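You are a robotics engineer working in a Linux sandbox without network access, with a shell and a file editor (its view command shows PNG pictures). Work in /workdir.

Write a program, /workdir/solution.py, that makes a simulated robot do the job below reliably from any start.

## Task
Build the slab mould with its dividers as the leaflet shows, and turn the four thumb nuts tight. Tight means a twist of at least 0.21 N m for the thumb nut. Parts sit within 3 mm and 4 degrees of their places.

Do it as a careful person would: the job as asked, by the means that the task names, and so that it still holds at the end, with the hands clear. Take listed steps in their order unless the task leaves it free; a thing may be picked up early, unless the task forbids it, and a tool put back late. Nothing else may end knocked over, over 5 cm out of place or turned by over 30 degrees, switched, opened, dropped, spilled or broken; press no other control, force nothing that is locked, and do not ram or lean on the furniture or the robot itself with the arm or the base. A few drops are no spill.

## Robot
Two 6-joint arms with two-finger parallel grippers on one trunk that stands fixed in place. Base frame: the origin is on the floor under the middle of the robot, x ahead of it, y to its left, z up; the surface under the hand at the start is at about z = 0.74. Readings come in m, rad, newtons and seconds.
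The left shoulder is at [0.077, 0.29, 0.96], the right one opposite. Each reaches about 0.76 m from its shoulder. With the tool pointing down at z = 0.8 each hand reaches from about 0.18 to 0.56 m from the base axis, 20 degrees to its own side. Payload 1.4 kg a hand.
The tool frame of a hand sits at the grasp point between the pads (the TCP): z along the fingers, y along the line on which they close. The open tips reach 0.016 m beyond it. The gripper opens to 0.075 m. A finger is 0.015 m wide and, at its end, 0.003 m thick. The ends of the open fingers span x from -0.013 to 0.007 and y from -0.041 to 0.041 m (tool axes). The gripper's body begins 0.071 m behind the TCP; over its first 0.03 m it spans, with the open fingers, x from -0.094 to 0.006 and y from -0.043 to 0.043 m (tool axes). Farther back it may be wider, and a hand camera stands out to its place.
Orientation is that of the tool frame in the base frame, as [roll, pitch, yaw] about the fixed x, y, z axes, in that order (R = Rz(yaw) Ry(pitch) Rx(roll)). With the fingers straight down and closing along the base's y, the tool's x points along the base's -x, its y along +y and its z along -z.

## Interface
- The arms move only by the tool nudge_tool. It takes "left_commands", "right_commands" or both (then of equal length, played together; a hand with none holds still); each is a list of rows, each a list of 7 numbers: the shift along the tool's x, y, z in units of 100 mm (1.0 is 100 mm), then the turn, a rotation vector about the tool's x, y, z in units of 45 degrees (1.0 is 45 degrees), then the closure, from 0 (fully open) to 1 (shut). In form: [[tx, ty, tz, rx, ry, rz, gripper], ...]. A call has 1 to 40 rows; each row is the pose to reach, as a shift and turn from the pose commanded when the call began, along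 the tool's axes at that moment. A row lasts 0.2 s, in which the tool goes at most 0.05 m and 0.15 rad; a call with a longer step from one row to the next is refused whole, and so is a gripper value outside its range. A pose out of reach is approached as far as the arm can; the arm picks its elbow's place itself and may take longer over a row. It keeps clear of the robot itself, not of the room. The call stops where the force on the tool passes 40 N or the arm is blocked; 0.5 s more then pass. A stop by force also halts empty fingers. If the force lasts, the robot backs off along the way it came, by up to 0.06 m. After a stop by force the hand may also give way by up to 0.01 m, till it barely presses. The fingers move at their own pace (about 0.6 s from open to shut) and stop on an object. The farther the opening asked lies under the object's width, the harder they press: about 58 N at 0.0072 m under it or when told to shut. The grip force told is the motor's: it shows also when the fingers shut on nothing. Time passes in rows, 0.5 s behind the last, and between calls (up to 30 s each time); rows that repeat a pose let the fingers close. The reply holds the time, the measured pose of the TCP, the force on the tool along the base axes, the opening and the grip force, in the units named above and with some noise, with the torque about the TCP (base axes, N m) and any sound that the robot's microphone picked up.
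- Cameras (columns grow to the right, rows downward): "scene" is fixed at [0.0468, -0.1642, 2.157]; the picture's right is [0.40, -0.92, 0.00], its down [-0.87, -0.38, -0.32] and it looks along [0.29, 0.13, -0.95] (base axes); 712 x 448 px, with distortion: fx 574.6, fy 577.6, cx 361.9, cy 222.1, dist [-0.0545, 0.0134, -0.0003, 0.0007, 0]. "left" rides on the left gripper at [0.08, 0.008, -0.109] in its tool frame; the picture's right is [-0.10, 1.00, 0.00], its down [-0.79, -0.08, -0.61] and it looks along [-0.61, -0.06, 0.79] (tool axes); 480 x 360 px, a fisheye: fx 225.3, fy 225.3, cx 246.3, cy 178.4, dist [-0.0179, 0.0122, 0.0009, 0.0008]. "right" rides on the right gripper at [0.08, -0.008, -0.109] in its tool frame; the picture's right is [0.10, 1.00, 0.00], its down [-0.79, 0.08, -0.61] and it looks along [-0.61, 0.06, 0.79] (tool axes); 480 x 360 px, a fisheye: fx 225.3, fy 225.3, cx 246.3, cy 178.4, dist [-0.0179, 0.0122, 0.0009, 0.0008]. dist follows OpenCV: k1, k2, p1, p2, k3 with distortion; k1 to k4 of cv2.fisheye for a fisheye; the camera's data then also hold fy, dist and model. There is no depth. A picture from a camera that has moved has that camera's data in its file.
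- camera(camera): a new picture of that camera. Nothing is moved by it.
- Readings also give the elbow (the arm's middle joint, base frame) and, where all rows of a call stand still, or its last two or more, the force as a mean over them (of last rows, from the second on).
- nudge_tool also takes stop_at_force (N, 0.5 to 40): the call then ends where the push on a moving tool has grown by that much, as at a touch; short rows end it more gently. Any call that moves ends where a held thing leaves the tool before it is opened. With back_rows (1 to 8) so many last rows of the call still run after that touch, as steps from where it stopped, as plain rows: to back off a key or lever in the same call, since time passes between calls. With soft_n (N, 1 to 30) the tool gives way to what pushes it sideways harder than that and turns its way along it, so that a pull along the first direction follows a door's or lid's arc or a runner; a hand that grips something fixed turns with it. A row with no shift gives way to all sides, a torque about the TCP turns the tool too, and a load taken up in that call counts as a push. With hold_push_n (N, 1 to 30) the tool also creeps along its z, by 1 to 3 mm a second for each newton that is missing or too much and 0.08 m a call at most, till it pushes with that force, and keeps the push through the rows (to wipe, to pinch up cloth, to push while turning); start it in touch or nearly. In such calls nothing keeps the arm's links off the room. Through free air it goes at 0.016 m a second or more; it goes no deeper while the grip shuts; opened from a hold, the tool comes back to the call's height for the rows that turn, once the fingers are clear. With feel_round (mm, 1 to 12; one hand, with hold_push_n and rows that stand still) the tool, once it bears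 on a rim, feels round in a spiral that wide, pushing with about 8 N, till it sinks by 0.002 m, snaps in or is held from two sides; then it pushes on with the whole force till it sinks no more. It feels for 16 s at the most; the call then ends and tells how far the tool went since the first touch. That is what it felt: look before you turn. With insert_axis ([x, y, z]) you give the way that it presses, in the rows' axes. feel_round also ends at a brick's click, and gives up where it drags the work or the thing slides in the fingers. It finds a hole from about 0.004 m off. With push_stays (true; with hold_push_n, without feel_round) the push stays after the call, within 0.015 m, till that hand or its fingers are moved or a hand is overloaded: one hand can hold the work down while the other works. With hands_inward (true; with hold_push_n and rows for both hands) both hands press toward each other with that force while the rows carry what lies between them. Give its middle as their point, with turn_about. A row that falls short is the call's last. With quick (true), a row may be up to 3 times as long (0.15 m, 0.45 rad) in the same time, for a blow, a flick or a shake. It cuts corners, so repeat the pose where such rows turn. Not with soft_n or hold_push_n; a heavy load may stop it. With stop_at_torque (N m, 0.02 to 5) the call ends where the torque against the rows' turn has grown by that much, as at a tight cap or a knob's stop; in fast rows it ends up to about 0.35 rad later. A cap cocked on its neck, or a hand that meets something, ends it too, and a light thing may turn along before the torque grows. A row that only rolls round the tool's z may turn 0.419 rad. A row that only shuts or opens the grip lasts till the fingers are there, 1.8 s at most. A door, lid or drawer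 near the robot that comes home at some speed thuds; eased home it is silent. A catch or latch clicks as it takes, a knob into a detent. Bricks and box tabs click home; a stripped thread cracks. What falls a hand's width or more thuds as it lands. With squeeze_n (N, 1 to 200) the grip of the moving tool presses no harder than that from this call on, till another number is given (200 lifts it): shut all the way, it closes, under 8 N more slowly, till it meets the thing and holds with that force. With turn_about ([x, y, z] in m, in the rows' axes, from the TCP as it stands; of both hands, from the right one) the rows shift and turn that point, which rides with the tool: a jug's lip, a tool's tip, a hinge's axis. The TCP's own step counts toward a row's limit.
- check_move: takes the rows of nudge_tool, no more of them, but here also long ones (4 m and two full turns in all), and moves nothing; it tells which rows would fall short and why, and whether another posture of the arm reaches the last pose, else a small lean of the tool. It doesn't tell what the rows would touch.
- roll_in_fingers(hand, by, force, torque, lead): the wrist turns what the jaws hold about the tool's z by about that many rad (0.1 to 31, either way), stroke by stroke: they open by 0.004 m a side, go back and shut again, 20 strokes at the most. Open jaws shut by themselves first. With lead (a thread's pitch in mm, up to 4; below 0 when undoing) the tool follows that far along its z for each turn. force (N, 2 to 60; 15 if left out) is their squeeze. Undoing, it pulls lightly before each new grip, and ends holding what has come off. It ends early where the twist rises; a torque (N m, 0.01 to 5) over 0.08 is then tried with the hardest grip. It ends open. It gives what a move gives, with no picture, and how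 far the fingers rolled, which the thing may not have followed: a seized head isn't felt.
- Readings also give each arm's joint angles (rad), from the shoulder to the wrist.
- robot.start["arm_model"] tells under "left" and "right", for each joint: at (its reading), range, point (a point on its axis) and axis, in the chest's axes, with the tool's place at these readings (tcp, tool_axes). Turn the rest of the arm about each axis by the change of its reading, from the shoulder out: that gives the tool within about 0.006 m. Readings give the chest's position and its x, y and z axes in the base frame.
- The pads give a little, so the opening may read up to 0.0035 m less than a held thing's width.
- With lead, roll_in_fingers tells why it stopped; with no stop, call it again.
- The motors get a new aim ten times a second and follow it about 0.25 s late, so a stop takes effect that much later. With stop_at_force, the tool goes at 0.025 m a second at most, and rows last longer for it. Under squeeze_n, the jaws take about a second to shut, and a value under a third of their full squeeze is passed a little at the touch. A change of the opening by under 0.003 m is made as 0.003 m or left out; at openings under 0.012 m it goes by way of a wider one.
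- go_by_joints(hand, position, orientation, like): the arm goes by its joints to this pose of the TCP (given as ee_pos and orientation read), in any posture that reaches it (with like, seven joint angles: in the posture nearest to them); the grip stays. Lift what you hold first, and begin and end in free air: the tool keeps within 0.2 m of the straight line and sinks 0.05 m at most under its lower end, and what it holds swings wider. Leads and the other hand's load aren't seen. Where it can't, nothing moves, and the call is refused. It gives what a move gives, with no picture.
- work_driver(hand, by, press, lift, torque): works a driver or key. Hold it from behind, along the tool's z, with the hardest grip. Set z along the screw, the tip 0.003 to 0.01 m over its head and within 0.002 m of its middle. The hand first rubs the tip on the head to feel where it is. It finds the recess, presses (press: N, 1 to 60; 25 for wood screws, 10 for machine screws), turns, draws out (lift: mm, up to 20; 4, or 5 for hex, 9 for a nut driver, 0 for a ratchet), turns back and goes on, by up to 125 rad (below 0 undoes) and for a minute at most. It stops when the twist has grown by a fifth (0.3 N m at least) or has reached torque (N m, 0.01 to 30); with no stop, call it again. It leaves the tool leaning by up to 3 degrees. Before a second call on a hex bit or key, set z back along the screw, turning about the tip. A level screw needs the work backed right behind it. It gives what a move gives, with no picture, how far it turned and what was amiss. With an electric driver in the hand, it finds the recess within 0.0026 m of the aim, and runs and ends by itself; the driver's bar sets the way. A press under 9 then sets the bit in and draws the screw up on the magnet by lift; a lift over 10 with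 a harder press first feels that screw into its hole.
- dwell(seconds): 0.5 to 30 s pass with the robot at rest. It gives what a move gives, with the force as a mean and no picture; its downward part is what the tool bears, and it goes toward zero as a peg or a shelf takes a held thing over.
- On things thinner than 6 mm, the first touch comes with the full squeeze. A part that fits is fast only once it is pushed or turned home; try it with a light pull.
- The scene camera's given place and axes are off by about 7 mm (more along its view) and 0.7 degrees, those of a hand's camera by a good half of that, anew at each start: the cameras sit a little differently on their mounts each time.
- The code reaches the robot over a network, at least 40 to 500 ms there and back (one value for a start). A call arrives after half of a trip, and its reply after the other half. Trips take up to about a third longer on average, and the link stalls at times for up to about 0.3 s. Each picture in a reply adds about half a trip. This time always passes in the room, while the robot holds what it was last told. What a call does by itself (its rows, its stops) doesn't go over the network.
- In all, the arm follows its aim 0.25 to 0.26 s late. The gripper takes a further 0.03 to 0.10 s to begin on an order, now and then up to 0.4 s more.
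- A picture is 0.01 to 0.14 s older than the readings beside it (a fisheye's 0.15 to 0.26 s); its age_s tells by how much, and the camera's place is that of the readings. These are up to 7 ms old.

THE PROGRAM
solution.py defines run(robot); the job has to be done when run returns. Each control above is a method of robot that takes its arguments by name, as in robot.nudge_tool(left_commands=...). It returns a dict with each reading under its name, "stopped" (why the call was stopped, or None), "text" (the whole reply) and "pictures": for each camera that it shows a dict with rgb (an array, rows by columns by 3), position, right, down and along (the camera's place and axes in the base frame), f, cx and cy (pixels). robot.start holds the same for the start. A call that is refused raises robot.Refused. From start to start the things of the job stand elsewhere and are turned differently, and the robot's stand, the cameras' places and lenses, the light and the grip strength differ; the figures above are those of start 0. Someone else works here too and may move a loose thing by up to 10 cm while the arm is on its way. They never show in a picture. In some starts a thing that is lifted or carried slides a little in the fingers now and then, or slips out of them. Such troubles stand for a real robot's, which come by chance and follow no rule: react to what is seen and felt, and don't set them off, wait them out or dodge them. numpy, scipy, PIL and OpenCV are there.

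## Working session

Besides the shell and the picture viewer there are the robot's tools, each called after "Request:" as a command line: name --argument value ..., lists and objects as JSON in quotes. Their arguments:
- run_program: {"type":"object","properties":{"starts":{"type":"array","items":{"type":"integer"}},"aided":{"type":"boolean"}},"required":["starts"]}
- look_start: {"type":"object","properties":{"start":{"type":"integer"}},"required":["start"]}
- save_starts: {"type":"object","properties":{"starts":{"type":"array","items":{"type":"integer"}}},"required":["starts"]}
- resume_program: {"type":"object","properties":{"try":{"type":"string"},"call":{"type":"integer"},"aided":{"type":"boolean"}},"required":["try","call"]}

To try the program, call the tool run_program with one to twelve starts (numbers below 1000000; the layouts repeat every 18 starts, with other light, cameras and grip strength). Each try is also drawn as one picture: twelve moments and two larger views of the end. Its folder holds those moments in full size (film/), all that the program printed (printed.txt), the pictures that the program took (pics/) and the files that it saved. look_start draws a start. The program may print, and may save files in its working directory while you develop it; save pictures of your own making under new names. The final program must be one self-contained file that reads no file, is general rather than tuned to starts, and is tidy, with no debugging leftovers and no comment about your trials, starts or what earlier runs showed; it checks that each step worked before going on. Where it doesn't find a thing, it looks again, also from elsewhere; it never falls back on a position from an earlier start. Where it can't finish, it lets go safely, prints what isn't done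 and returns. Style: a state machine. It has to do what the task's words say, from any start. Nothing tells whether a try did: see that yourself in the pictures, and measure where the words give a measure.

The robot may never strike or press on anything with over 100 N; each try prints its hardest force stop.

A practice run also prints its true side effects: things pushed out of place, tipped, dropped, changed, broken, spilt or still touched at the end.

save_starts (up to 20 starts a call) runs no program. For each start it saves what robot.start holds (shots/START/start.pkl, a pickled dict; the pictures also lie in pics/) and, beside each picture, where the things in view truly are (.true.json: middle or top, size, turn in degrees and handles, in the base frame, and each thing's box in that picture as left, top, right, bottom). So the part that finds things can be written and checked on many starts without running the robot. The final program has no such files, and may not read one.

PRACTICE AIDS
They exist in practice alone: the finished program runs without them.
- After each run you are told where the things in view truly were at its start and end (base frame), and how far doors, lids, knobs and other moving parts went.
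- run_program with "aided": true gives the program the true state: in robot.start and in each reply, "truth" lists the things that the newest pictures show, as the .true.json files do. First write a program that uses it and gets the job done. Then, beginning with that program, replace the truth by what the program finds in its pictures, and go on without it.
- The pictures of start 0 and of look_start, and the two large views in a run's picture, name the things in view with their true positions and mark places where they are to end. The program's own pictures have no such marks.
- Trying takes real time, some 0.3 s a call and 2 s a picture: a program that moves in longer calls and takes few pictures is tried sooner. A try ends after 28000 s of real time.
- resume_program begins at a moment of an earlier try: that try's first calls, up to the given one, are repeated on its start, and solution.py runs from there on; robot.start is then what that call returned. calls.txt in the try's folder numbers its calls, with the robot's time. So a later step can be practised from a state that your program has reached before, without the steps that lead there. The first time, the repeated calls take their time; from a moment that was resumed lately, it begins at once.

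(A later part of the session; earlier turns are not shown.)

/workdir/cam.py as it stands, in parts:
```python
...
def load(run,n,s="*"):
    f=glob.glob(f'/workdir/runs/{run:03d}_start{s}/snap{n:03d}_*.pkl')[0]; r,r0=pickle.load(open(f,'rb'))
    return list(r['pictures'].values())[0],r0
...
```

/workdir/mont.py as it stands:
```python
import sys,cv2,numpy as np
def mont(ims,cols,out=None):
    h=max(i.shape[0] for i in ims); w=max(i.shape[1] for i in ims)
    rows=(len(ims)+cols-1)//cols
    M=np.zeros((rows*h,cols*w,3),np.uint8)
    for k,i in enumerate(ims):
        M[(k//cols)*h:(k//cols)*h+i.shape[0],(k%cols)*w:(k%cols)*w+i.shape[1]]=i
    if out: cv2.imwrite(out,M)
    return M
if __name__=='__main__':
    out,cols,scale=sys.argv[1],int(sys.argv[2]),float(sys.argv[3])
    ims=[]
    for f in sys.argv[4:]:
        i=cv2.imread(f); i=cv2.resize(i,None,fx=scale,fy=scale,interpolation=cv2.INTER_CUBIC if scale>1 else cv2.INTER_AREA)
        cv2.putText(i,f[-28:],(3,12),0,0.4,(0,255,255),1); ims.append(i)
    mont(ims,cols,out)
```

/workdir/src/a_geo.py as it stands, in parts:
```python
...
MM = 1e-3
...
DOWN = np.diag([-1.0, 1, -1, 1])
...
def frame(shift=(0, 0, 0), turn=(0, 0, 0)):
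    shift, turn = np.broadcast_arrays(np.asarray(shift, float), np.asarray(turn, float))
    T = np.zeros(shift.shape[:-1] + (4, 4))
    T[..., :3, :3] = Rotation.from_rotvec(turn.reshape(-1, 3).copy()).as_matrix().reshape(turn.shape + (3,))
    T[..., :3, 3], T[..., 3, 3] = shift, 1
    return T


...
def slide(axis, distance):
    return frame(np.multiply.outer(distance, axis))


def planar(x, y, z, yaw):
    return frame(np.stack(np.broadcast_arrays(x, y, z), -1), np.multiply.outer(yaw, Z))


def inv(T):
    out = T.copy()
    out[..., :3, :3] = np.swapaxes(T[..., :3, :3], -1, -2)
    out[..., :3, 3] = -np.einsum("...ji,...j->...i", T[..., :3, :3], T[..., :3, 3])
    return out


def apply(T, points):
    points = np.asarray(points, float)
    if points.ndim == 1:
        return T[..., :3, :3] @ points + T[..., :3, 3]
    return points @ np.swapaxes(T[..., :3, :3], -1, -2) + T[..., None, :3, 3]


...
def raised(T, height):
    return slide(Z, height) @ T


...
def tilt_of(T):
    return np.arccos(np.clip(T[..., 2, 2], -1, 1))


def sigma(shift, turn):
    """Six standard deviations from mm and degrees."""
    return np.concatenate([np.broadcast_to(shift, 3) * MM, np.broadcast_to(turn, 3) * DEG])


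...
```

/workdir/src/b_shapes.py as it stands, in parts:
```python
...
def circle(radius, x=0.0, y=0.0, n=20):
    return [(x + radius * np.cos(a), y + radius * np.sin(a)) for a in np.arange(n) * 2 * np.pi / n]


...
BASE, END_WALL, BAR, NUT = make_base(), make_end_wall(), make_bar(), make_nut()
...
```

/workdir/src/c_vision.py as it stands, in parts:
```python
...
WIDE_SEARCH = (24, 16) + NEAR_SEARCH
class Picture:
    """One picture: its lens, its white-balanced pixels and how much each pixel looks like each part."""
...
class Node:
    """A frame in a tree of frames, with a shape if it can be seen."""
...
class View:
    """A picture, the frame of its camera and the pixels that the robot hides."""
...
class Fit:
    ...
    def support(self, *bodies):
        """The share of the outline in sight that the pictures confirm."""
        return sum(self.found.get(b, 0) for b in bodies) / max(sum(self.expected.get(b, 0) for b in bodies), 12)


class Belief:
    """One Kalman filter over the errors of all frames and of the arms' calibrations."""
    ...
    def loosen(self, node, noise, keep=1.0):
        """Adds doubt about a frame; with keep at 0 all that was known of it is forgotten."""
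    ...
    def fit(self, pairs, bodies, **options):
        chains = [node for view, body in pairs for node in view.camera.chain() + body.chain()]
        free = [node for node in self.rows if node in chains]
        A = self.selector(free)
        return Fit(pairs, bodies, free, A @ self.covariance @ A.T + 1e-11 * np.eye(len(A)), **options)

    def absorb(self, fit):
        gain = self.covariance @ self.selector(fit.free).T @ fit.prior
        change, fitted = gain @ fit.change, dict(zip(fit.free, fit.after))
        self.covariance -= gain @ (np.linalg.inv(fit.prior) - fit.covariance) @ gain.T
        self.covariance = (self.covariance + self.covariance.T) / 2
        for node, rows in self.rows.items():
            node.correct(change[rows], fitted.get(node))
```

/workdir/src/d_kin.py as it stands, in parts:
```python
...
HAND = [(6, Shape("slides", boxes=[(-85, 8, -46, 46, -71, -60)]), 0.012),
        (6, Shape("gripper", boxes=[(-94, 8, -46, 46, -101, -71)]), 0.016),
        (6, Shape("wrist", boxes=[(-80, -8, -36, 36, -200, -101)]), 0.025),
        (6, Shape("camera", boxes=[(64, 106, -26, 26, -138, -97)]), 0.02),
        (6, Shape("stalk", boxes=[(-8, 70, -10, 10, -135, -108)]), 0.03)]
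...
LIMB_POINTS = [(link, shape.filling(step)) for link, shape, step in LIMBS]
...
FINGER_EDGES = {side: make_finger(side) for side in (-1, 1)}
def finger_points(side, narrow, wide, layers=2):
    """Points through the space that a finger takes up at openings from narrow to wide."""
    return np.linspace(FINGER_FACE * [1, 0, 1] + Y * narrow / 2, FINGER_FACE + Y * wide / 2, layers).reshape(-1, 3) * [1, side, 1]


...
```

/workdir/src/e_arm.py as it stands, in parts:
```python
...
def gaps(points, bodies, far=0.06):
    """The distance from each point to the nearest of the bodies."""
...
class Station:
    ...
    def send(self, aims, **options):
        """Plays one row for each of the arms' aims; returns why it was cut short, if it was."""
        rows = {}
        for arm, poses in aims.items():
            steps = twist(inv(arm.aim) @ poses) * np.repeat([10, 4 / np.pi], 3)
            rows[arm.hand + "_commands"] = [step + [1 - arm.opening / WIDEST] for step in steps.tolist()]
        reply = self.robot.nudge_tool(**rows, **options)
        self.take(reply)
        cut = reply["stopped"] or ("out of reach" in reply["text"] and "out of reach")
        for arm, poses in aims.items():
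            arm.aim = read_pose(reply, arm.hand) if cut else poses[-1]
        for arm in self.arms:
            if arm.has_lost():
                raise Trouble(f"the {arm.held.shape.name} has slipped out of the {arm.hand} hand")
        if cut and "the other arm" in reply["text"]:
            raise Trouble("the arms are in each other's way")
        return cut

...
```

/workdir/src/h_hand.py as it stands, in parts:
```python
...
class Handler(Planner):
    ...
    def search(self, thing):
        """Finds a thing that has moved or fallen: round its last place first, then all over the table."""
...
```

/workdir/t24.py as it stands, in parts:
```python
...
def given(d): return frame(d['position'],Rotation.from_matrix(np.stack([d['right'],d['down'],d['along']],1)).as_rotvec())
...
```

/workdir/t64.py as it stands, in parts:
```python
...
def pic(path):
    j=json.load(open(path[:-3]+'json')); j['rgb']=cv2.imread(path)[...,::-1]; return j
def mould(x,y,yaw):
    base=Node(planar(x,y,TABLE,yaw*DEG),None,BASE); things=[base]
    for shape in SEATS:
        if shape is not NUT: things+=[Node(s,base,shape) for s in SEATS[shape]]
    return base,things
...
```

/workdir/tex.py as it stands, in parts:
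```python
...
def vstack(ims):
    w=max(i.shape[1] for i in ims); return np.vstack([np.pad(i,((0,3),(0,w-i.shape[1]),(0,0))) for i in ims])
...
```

View /workdir/v/a.png

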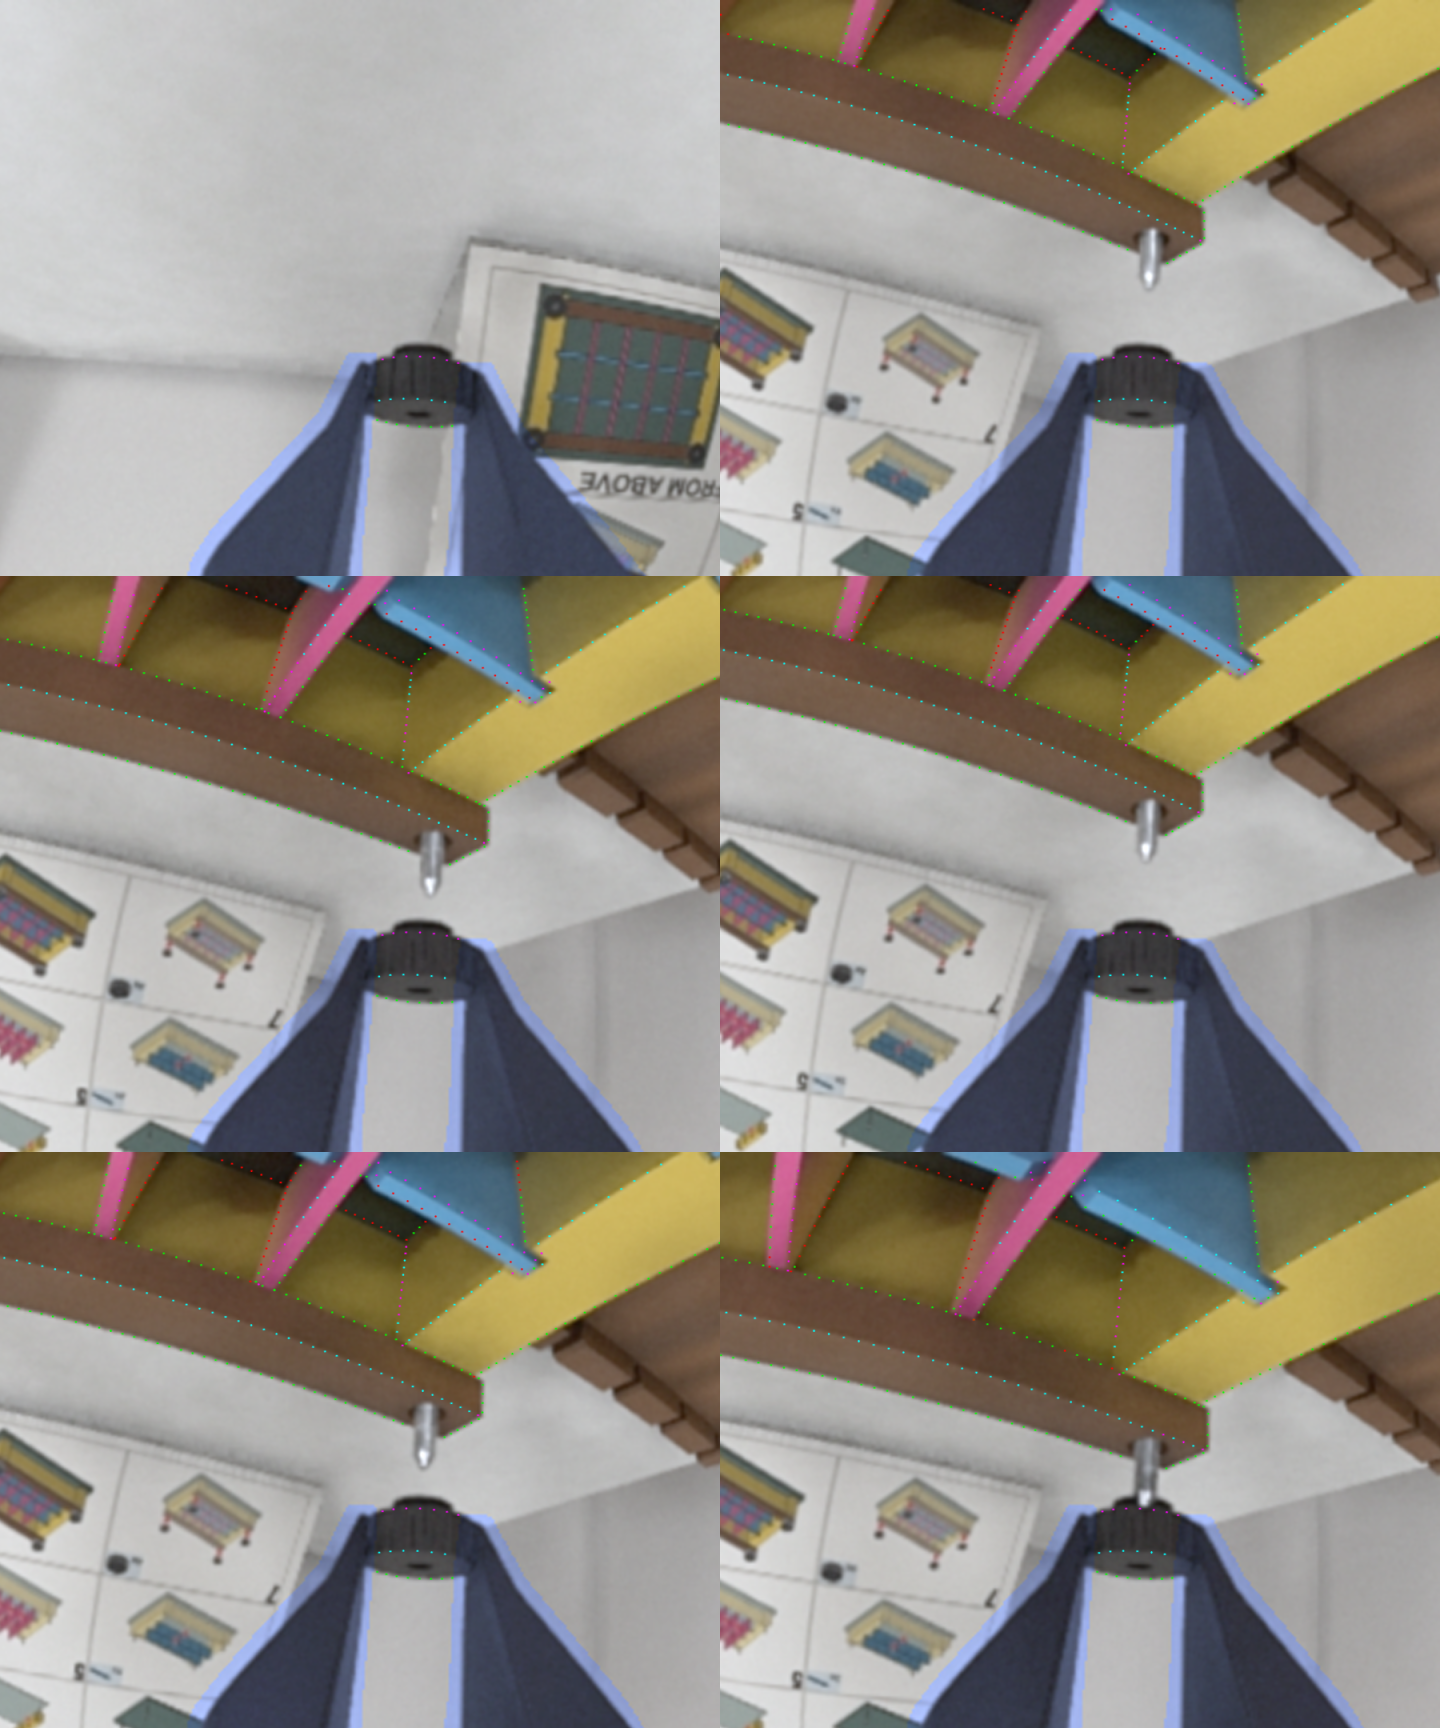

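```bash
cd /workdir && export OMP_NUM_THREADS=1 OPENBLAS_NUM_THREADS=1 && cat > t65.py <<'E'
from dev import *
import re
R=np.array([[0.10,1.0,0],[-0.79,0.08,-0.61],[-0.61,0.06,0.79]]).T
mount=frame((0.08,-0.008,-0.109),Rotation.from_matrix(R).as_rotvec())
for f in ['040_start228/pics/889','040_start228/pics/898','041_start228/pics/903','040_start228/pics/905']:
    j=json.load(open(f'runs/{f}_right.json')); G=frame(j['position'],Rotation.from_matrix(np.stack([j['right'],j['down'],j['along']],1)).as_rotvec())
    T=G@inv(mount); print(f,(T[:3,3]/MM).round(1),np.degrees(Rotation.from_matrix(T[:3,:3]).as_euler('xyz')).round(1))
rows=[]
for log in sorted(glob.glob('runs/0[2-3]*/log.txt')):
    L=open(log).read().split('\n')
    for i,l in enumerate(L):
        if 'threaded' in l:
            nxt=' '.join(x for x in L[i+1:i+4])
            kind='other' if 'lowered' in nxt else 'nut?'
            m=re.search(r'threaded (\S+) \[([^\]]*)\]',l); v=np.array(m.group(2).split(),float)
            rows.append((log.split('/')[1],l.split()[0],kind,float(m.group(1)),v))
for kind in ('nut?','other'):
    r=[x for x in rows if x[2]==kind]; ok=[x for x in r if x[3]<5]
    lat=np.array([np.hypot(*x[4][:2]) for x in ok]); sh=np.array([x[3] for x in ok])
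    print(kind,len(r),len(ok),'lateral pct',np.percentile(lat,[50,75,90,97,100]).round(1),'short pct',np.percentile(sh,[0,10,50,75,90,97,100]).round(1))
    for x in r:
        if x[3]>2.5 or np.hypot(*x[4][:2])>2.5: print('  ',x)
E
python3 t65.py
```

```text
040_start228/pics/889 [475.6  30.7 850.1] [ 179.9   37.9 -149.4]
040_start228/pics/898 [476.8  31.6 851.3] [ 179.9   38.  -149.5]
041_start228/pics/903 [481.7  34.1 836.1] [ 179.5   39.9 -149.8]
040_start228/pics/905 [480.4  34.6 845.3] [ 179.5   39.8 -149.6]
nut? 102 93 lateral pct [1.  1.4 1.9 2.4 2.7] short pct [-1.3 -0.8  0.6  1.3  2.2  3.4  4.6]
   ('023_start109', '[184]', 'nut?', 8.9, array([-0. , -0.1,  8.9, -0. ,  0.1, -0.1]))
   ('023_start109', '[196]', 'nut?', 8.6, array([-1.2,  0.2,  8.6, -0. , -0.1, -0. ]))
   ('023_start109', '[208]', 'nut?', 9.1, array([ 0.6, -0.2,  9.1, -0. ,  0. , -0.1]))
   ('023_start109', '[238]', 'nut?', 9.1, array([-0.1,  0.6,  9.1,  0.1, -0.1,  0.2]))
   ('023_start109', '[250]', 'nut?', 8.7, array([ 0.4, -0. ,  8.7,  0.2, -0.2,  0.1]))
   ('023_start109', '[260]', 'nut?', 9.2, array([-0.3,  0.5,  9.2,  0.2, -0.1,  0.1]))
   ('023_start109', '[293]', 'nut?', 8.7, array([ 0.4,  0.3,  8.7,  0.1, -0.2, -0.3]))
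   ('023_start109', '[305]', 'nut?', 9.0, array([-0. , -0.3,  9. ,  0.3, -0.1, -0.1]))
   ('023_start109', '[316]', 'nut?', 8.8, array([-0.3, -0.5,  8.8,  0.1, -0.2,  0.1]))
   ('025_start131', '[803]', 'nut?', -0.1, array([-1.7,  2. , -0.1,  0.3,  0.4, -0.2]))
   ('025_start132', '[500]', 'nut?', 3.9, array([-0.6, -0.9,  3.9,  0. , -0.1, -0.1]))
   ('026_start133', '[754]', 'nut?', 3.3, array([ 0.6,  0.7,  3.3,  0.3,  0. , -0.2]))
   ('026_start134', '[643]', 'nut?', 2.9, array([ 0.2, -1.9,  2.9, -0.4, -0.1, -0.2]))
   ('027_start138', '[604]', 'nut?', -0.8, array([ 2.2,  1.5, -0.8,  0.1, -0.7, -0.1]))
   ('027_start142', '[779]', 'nut?', 3.1, array([-1.2,  0.6,  3.1,  0. ,  0.1, -0. ]))
   ('028_start151', '[784]', 'nut?', 3.2, array([ 0.6,  0.1,  3.2, -0. ,  0.2, -0.1]))
   ('029_start149', '[562]', 'nut?', 2.8, array([-0.4,  0.5,  2.8,  0. ,  0.1, -0.1]))
   ('029_start149', '[840]', 'nut?', 3.8, array([ 0.6, -1.4,  3.8, -0. ,  0. , -0.3]))
   ('029_start149', '[953]', 'nut?', 4.6, array([ 0.8,  0.8,  4.6,  0.1, -0.1,  0.1]))
other 108 108 lateral pct [0.6 1.1 1.3 1.6 2.3] short pct [-1.8 -0.6  0.8  1.7  2.8  3.4  4.1]
   ('023_start111', '[132]', 'other', 2.6, array([ 0.6,  0. ,  2.6, -0.3,  0.3,  0. ]))
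   ('025_start130', '[456]', 'other', 3.4, array([-0.7, -1.5,  3.4, -0.1, -0. ,  0.1]))
   ('025_start132', '[477]', 'other', 3.3, array([ 0.5,  0.5,  3.3,  0.1,  0. , -0.2]))
   ('026_start133', '[424]', 'other', 3.0, array([ 0.7,  0.2,  3. , -0.2,  0.2,  0.1]))
   ('026_start134', '[181]', 'other', 3.1, array([ 0.2,  0.3,  3.1,  0.1, -0.2, -0.1]))
   ('026_start134', '[494]', 'other', 2.6, array([ 0.1, -0.1,  2.6, -0.2, -0.1,  0.1]))
   ('026_start137', '[68]', 'other', 2.7, array([-0.3,  0.1,  2.7, -0. ,  0.1, -0.1]))
   ('027_start138', '[452]', 'other', 2.6, array([-0.2,  0.7,  2.6,  0.2,  0.1, -0.3]))
   ('027_start143', '[478]', 'other', 3.2, array([-0.1,  0.2,  3.2, -0.1, -0.1,  0. ]))
   ('028_start144', '[134]', 'other', 3.9, array([ 0.1,  0. ,  3.9, -0.1, -0. , -0. ]))
   ('028_start157', '[118]', 'other', 3.3, array([-0.2,  0.5,  3.3,  0.2, -0. ,  0. ]))
   ('029_start161', '[127]', 'other', 3.4, array([-0.2, -0.5,  3.4, -0.2, -0. , -0. ]))
   ('032_start162', '[68]', 'other', 3.2, array([-0.4,  0.3,  3.2, -0.2, -0. , -0. ]))
   ('032_start163', '[530]', 'other', 2.6, array([-0.1,  1.2,  2.6, -0. ,  0.2,  0. ]))
   ('032_start164', '[452]', 'other', 4.1, array([ 0.1, -0.4,  4.1, -0.2, -0.2, -0. ]))
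   ('032_start167', '[152]', 'other', 3.4, array([ 0.5,  0.2,  3.4, -0.4,  0. ,  0.2]))
```

```bash
cd /workdir && export OMP_NUM_THREADS=1 OPENBLAS_NUM_THREADS=1 && python3 - <<'E'
import glob,json,numpy as np
from scipy.spatial.transform import Rotation as Ro
out=[]
for f in sorted(glob.glob('runs/040_start227/pics/*_[lr]*.json'),key=lambda f:int(f.split('/')[-1].split('_')[0])):
    j=json.load(open(f)); s=1 if 'left' in f else -1
    R=np.array([[-0.10*s,1.0,0],[-0.79,-0.08*s,-0.61],[-0.61,-0.06*s,0.79]]).T
    G=np.stack([j['right'],j['down'],j['along']],1)@R.T; p=np.array(j['position'])-G@np.array([0.08,0.008*s,-0.109])
    out.append(f"{f.split('/')[-1][:5]}{np.round(p*1000).astype(int).tolist()}".replace(' ',''))
print(' '.join(out))
E
```

```text
000_l[286,272,1034] 000_r[270,-23,985] 004_l[358,101,989] 006_l[479,269,970] 009_l[321,331,990] 011_r[358,-100,990] 014_r[478,-270,969] 016_r[320,-330,990] 020_r[267,-21,798] 022_r[268,-14,785] 027_r[269,-16,828] 030_r[500,-121,785] 037_r[502,-120,797] 039_l[346,198,862] 042_l[348,198,846] 046_r[341,-20,866] 048_r[339,-19,847] 058_l[314,169,858] 059_r[314,-47,860] 062_l[525,349,817] 064_l[526,350,799] 069_l[525,351,842] 073_l[392,169,886] 074_r[496,-10,999] 077_l[390,168,875] 078_r[497,-10,999] 089_l[390,169,833] 090_r[497,-10,999] 092_l[600,351,821] 095_l[599,352,804] 099_l[600,352,844] 105_l[387,-55,885] 106_r[445,-159,879] 109_l[389,-53,874] 110_r[445,-159,879] 121_l[388,-55,833] 122_r[445,-159,879] 126_r[320,-191,824] 129_r[321,-193,807] 133_r[320,-194,851] 137_r[318,67,880] 138_l[204,180,989] 141_r[317,66,847] 142_l[204,180,988] 152_r[317,65,832] 153_l[204,180,988] 159_l[204,180,988] 160_r[318,67,833] 163_r[368,-205,825] 165_r[366,-205,810] 169_r[365,-206,851] 173_r[466,55,878] 174_l[295,178,929] 177_r[468,58,849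] 178_l[295,178,929] 188_r[467,55,833] 189_l[295,178,928] 195_l[295,178,928] 196_r[468,57,834] 198_r[411,-202,826] 201_r[412,-205,807] 206_r[411,-207,849] 209_r[367,56,857] 210_l[292,201,932] 212_r[369,55,846] 213_l[292,201,932] 222_r[368,53,829] 223_l[292,200,932] 229_l[292,200,932] 230_r[367,56,831] 233_r[456,-207,826] 235_r[457,-208,808] 240_r[457,-207,848] 242_r[415,58,857] 243_l[292,201,932] 246_r[416,57,847] 247_l[292,201,932] 257_r[416,55,832] 258_l[292,201,932] 264_l[292,201,932] 265_r[418,57,832] 268_l[370,406,825] 270_l[370,406,808] 274_l[370,406,850] 279_l[385,117,858] 280_r[385,-23,871] 283_l[386,118,846] 284_r[385,-23,871] 292_l[386,117,826] 293_r[385,-23,871] 300_l[387,116,832] 301_r[385,-23,871] 303_l[367,367,824] 305_l[370,365,808] 310_l[367,364,850] 314_l[384,78,858] 315_r[369,-49,852] 317_l[385,76,847] 318_r[369,-49,852] 326_l[386,76,826] 327_r[369,-49,852] 333_l[386,76,832] 334_r[369,-49,852] 337_l[371,323,825] 339_l[372,324,807] 343_l[371,324,850] 346_l[392,38,860] 347_r[342,-100,869] 350_l[391,35,847] 351_r[342,-100,869] 361_l[392,36,827] 362_r[342,-100,869] 368_l[392,35,835] 369_r[342,-100,869] 371_l[370,283,825] 373_l[371,282,808] 378_l[369,283,850] 381_l[390,-5,860] 382_r[333,-138,857] 385_l[389,-5,846] 386_r[333,-138,856] 395_l[391,-6,829] 396_r[333,-138,856] 403_l[389,-7,833] 404_r[333,-138,856] 406_l[554,98,797] 408_l[557,97,779] 412_l[556,97,820] 414_l[313,42,869] 416_r[333,-138,856] 418_l[315,42,860] 419_r[333,-138,856] 429_l[316,42,860] 430_r[333,-138,856] 432_l[619,191,796] 434_l[620,192,779] 440_l[493,136,862] 443_r[543,38,851] 447_l[574,117,798] 449_l[574,117,784] 453_l[573,119,820] 456_l[465,75,866] 457_r[387,-47,926] 460_l[464,71,854] 461_r[387,-47,926] 472_l[463,70,855] 473_r[387,-47,926] 475_l[268,379,796] 477_l[267,379,781] 481_l[266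,378,825] 485_l[316,171,867] 488_l[318,168,857] 495_l[317,170,851] 496_r[317,-331,987] 499_l[316,173,858] 501_l[316,173,847] 567_l[278,-108,805] 569_l[273,-106,791] 573_l[273,-106,830] 575_l[318,-60,873] 579_l[317,-58,861] 585_l[318,-58,852] 586_r[317,-331,987] 589_r[313,-45,855] 591_r[315,-41,848] 657_r[505,-118,800] 659_r[504,-121,783] 663_r[505,-120,823] 665_r[464,-48,867] 667_r[465,-48,857] 674_l[320,330,987] 675_r[464,-48,846] 678_r[465,-44,859] 680_r[465,-42,849] 748_l[269,209,794] 750_l[270,205,780] 759_l[269,209,795] 761_l[271,206,781] 765_l[268,205,826] 767_l[462,169,873] 770_l[463,169,859] 778_l[463,169,855] 779_r[320,-332,986] 782_l[466,174,857] 784_l[465,173,847]
```

```bash
cd /workdir && python3 - <<'E'
import cv2,json,numpy as np,glob
from mont import mont
ims=[]
for n in "748_left 750_left 759_left 761_left 765_left".split():
    im=cv2.imread(f'runs/040_start227/pics/{n}.png'); j=json.load(open(f'runs/040_start227/pics/{n}.json'))
    print(n,np.round(j['position'],3),np.round(j['along'],2),np.round(j['right'],2))
    im=((im/255.)**0.6*255).astype('u1'); cv2.putText(im,n,(5,20),0,0.6,(0,255,255),2); ims.append(im)
cv2.imwrite('v/a.png',mont(ims,3))
E
awk 'NR>690 && NR<725' runs/040_start227/calls.txt | tr '\n' ';' | sed 's/nudge_tool/n/g; s/camera/C/g; s/ s / /g'
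```

```text
748_left [0.242 0.175 0.923] [ 0.21  0.27 -0.94] [-0.82  0.58 -0.02]
750_left [0.243 0.172 0.909] [ 0.21  0.26 -0.94] [-0.81  0.58 -0.02]
759_left [0.267 0.164 0.923] [ 0.01  0.35 -0.94] [-1.   -0.08 -0.05]
761_left [0.269 0.162 0.909] [ 0.01  0.34 -0.94] [-1.   -0.09 -0.04]
765_left [0.266 0.162 0.954] [ 0.02  0.33 -0.94] [-1.   -0.09 -0.05]
691 1146.5 n;692 1148.0 n;693 1153.2 n;694 1153.3 C;695 1155.2 n;696 1155.3 C;697 1157.3 n;698 1158.1 n;699 1159.7 n;700 1163.1 n;701 1166.1 n;702 1169.5 n;703 1175.9 n;704 1176.0 C;705 1177.9 n;706 1178.0 C;707 1180.2 n;708 1181.7 n;709 1184.4 n;710 1184.5 C;711 1193.0 n;712 1193.1 C;713 1194.5 n;714 1195.3 n;715 1195.3 C;716 1196.5 n;717 1197.3 n;718 1198.1 n;719 1200.0 n;720 1200.9 n;721 1201.9 n;722 1203.0 n;723 1203.1 C;724 1203.2 C;
```

View /workdir/v/a.png

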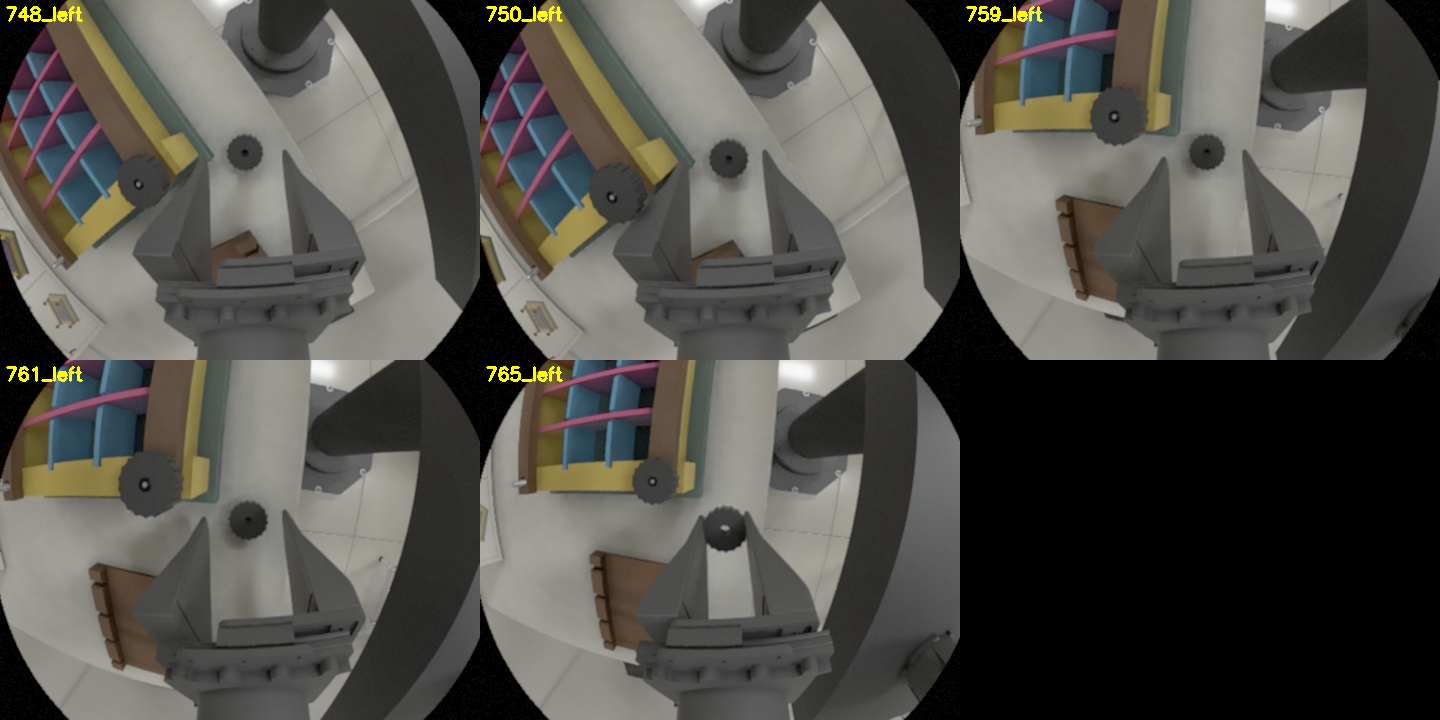

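```bash
cd /workdir && export OMP_NUM_THREADS=1 OPENBLAS_NUM_THREADS=1 && sed -n '/^FINGER = /,/^LIMB_POINTS/p;/^def finger_points/,/^$/p' src/d_kin.py && cat > t66.py <<'E'
from dev import *
from t64h import *
P=Picture(pic('runs/040_start227/pics/750_left.png'),Picture(pic('runs/040_start227/pics/000_left.png')).white)
R=np.array([[-0.10,1.0,0],[-0.79,-0.08,-0.61],[-0.61,-0.06,0.79]]).T
mount=frame((0.08,0.008,-0.109),Rotation.from_matrix(R).as_rotvec())
tool=Node(P.given@inv(mount)); cam=Node(mount,tool); B=Belief(); B.loosen(cam,sigma(3.5,0.4)); w=0.05
fingers=[Node(slide(Y,s*w/2),tool,FINGER_EDGES[s]) for s in (-1,1)]
v=View(P,cam); fit=B.fit([(v,x) for x in fingers],[],reaches=(16,12,8,5,3,2.5)); B.absorb(fit); print(fit.support(*fingers))
base,things=mould(0.390,0.064,-90); B.loosen(tool,sigma(15,4))
fp=[finger_points(s,w,w) for s in (-1,1)]; v=View(P,cam,[apply(tool.T,p[h]) for p in fp for h in (p[:,2]>-0.014,p[:,2]<-0.013)])
f2=B.fit([(v,t) for t in things],things,reaches=(40,32)+WIDE_SEARCH); B.absorb(f2); print(f2.support(*things),(tool.T[:3,3]/MM).round(1),np.degrees(tilt_of(tool.T@DOWN)))
nut=Node(planar(0.316,0.176,0.813,0),None,NUT)
rim=np.array([[0.316+x*MM,0.176+y*MM,0.829] for x,y in circle(14.2,n=16)])
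for drop in (0,0.013,0.026):
    T=raised(tool.T,-drop); loc=apply(inv(T),rim)/MM; i=np.argsort(-loc[:,1])[:5]
    pts=apply(T,np.vstack([finger_points(s,0.028,w,4) for s in (-1,1)]))
    print(drop,loc[i].round(0).tolist(),'finger gap',(gaps(pts,[nut]).min()/MM).round(1),[(sh.name,(gaps(apply(T,c),[nut]).min()/MM).round(1)) for (l,sh,_),(_,c) in zip(HAND,LIMB_POINTS) if l==6])
E
sed -n '2,8p' t64.py | sed '1i from dev import *' > t64h.py; python3 t66.py
```

```text
FINGER = np.array([(16, -5.5, 2.2), (11, -9.3, 2.4), (5.8, -13, 3.2), (-2.6, -20.8, 4.7), (-13.5, -30.3, 6.6),
                   (-24, -41, 10.7), (-34.4, -54, 15), (-40, -64, 17.5), (-44, -77, 19.5), (-48, -92, 21),
                   (-54, -92, 22.8), (-70, -92, 22.8)])
FINGER_FACE = np.array([(x, thick, z) for z, far, thick in FINGER
                        for x in np.linspace(far, min(8.3, 18 - 0.8 * z), 3 + int(-far / 11))]) * MM
# The rest of the arm as boxes: the frame that carries each, and how closely it is filled with points.
HAND = [(6, Shape("slides", boxes=[(-94, 8, -46, 46, -71, -60)]), 0.012),
        (6, Shape("gripper", boxes=[(-94, 8, -46, 46, -101, -71)]), 0.016),
        (6, Shape("wrist", boxes=[(-80, -8, -36, 36, -200, -101)]), 0.025),
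        (6, Shape("camera", boxes=[(64, 106, -26, 26, -138, -97)]), 0.02),
        (6, Shape("stalk", boxes=[(-8, 70, -10, 10, -135, -108)]), 0.03)]
LIMBS = HAND + [(3, Shape("wrist link", boxes=[(-58, 58, -58, 58, -50, 110)]), 0.05),
                (2, Shape("forearm", boxes=[(-75, 35, -40, 40, -40, 250)]), 0.05),
                (1, Shape("upper arm", boxes=[(-40, 40, -45, 45, 0, 264)]), 0.05)]
LIMB_POINTS = [(link, shape.filling(step)) for link, shape, step in LIMBS]
def finger_points(side, narrow, wide, layers=2):
    """Points through the space that a finger takes up at openings from narrow to wide."""
    return np.linspace(FINGER_FACE * [1, 0, 1] + Y * narrow / 2, FINGER_FACE + Y * wide / 2, layers).reshape(-1, 3) * [1, side, 1]

0.8257575757575758
0.7359307359307359 [273.1 206.3 788.1] 20.322565127175544
0 [[21.0, -38.0, -36.0], [15.0, -39.0, -38.0], [25.0, -40.0, -34.0], [11.0, -41.0, -39.0], [29.0, -44.0, -32.0]] finger gap 2.2 [('slides', np.float64(19.6)), ('gripper', np.float64(30.4)), ('wrist', np.float64(60.0)), ('camera', np.float64(60.0)), ('stalk', np.float64(60.0))]
0.013 [[25.0, -39.0, -48.0], [20.0, -39.0, -50.0], [30.0, -40.0, -46.0], [15.0, -41.0, -52.0], [34.0, -44.0, -45.0]] finger gap 2.2 [('slides', np.float64(8.7)), ('gripper', np.float64(18.7)), ('wrist', np.float64(53.5)), ('camera', np.float64(60.0)), ('stalk', np.float64(60.0))]
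0.026 [[30.0, -39.0, -60.0], [24.0, -39.0, -62.0], [35.0, -40.0, -58.0], [20.0, -41.0, -64.0], [38.0, -44.0, -57.0]] finger gap 3.8 [('slides', np.float64(6.8)), ('gripper', np.float64(10.5)), ('wrist', np.float64(45.2)), ('camera', np.float64(51.1)), ('stalk', np.float64(54.8))]
```

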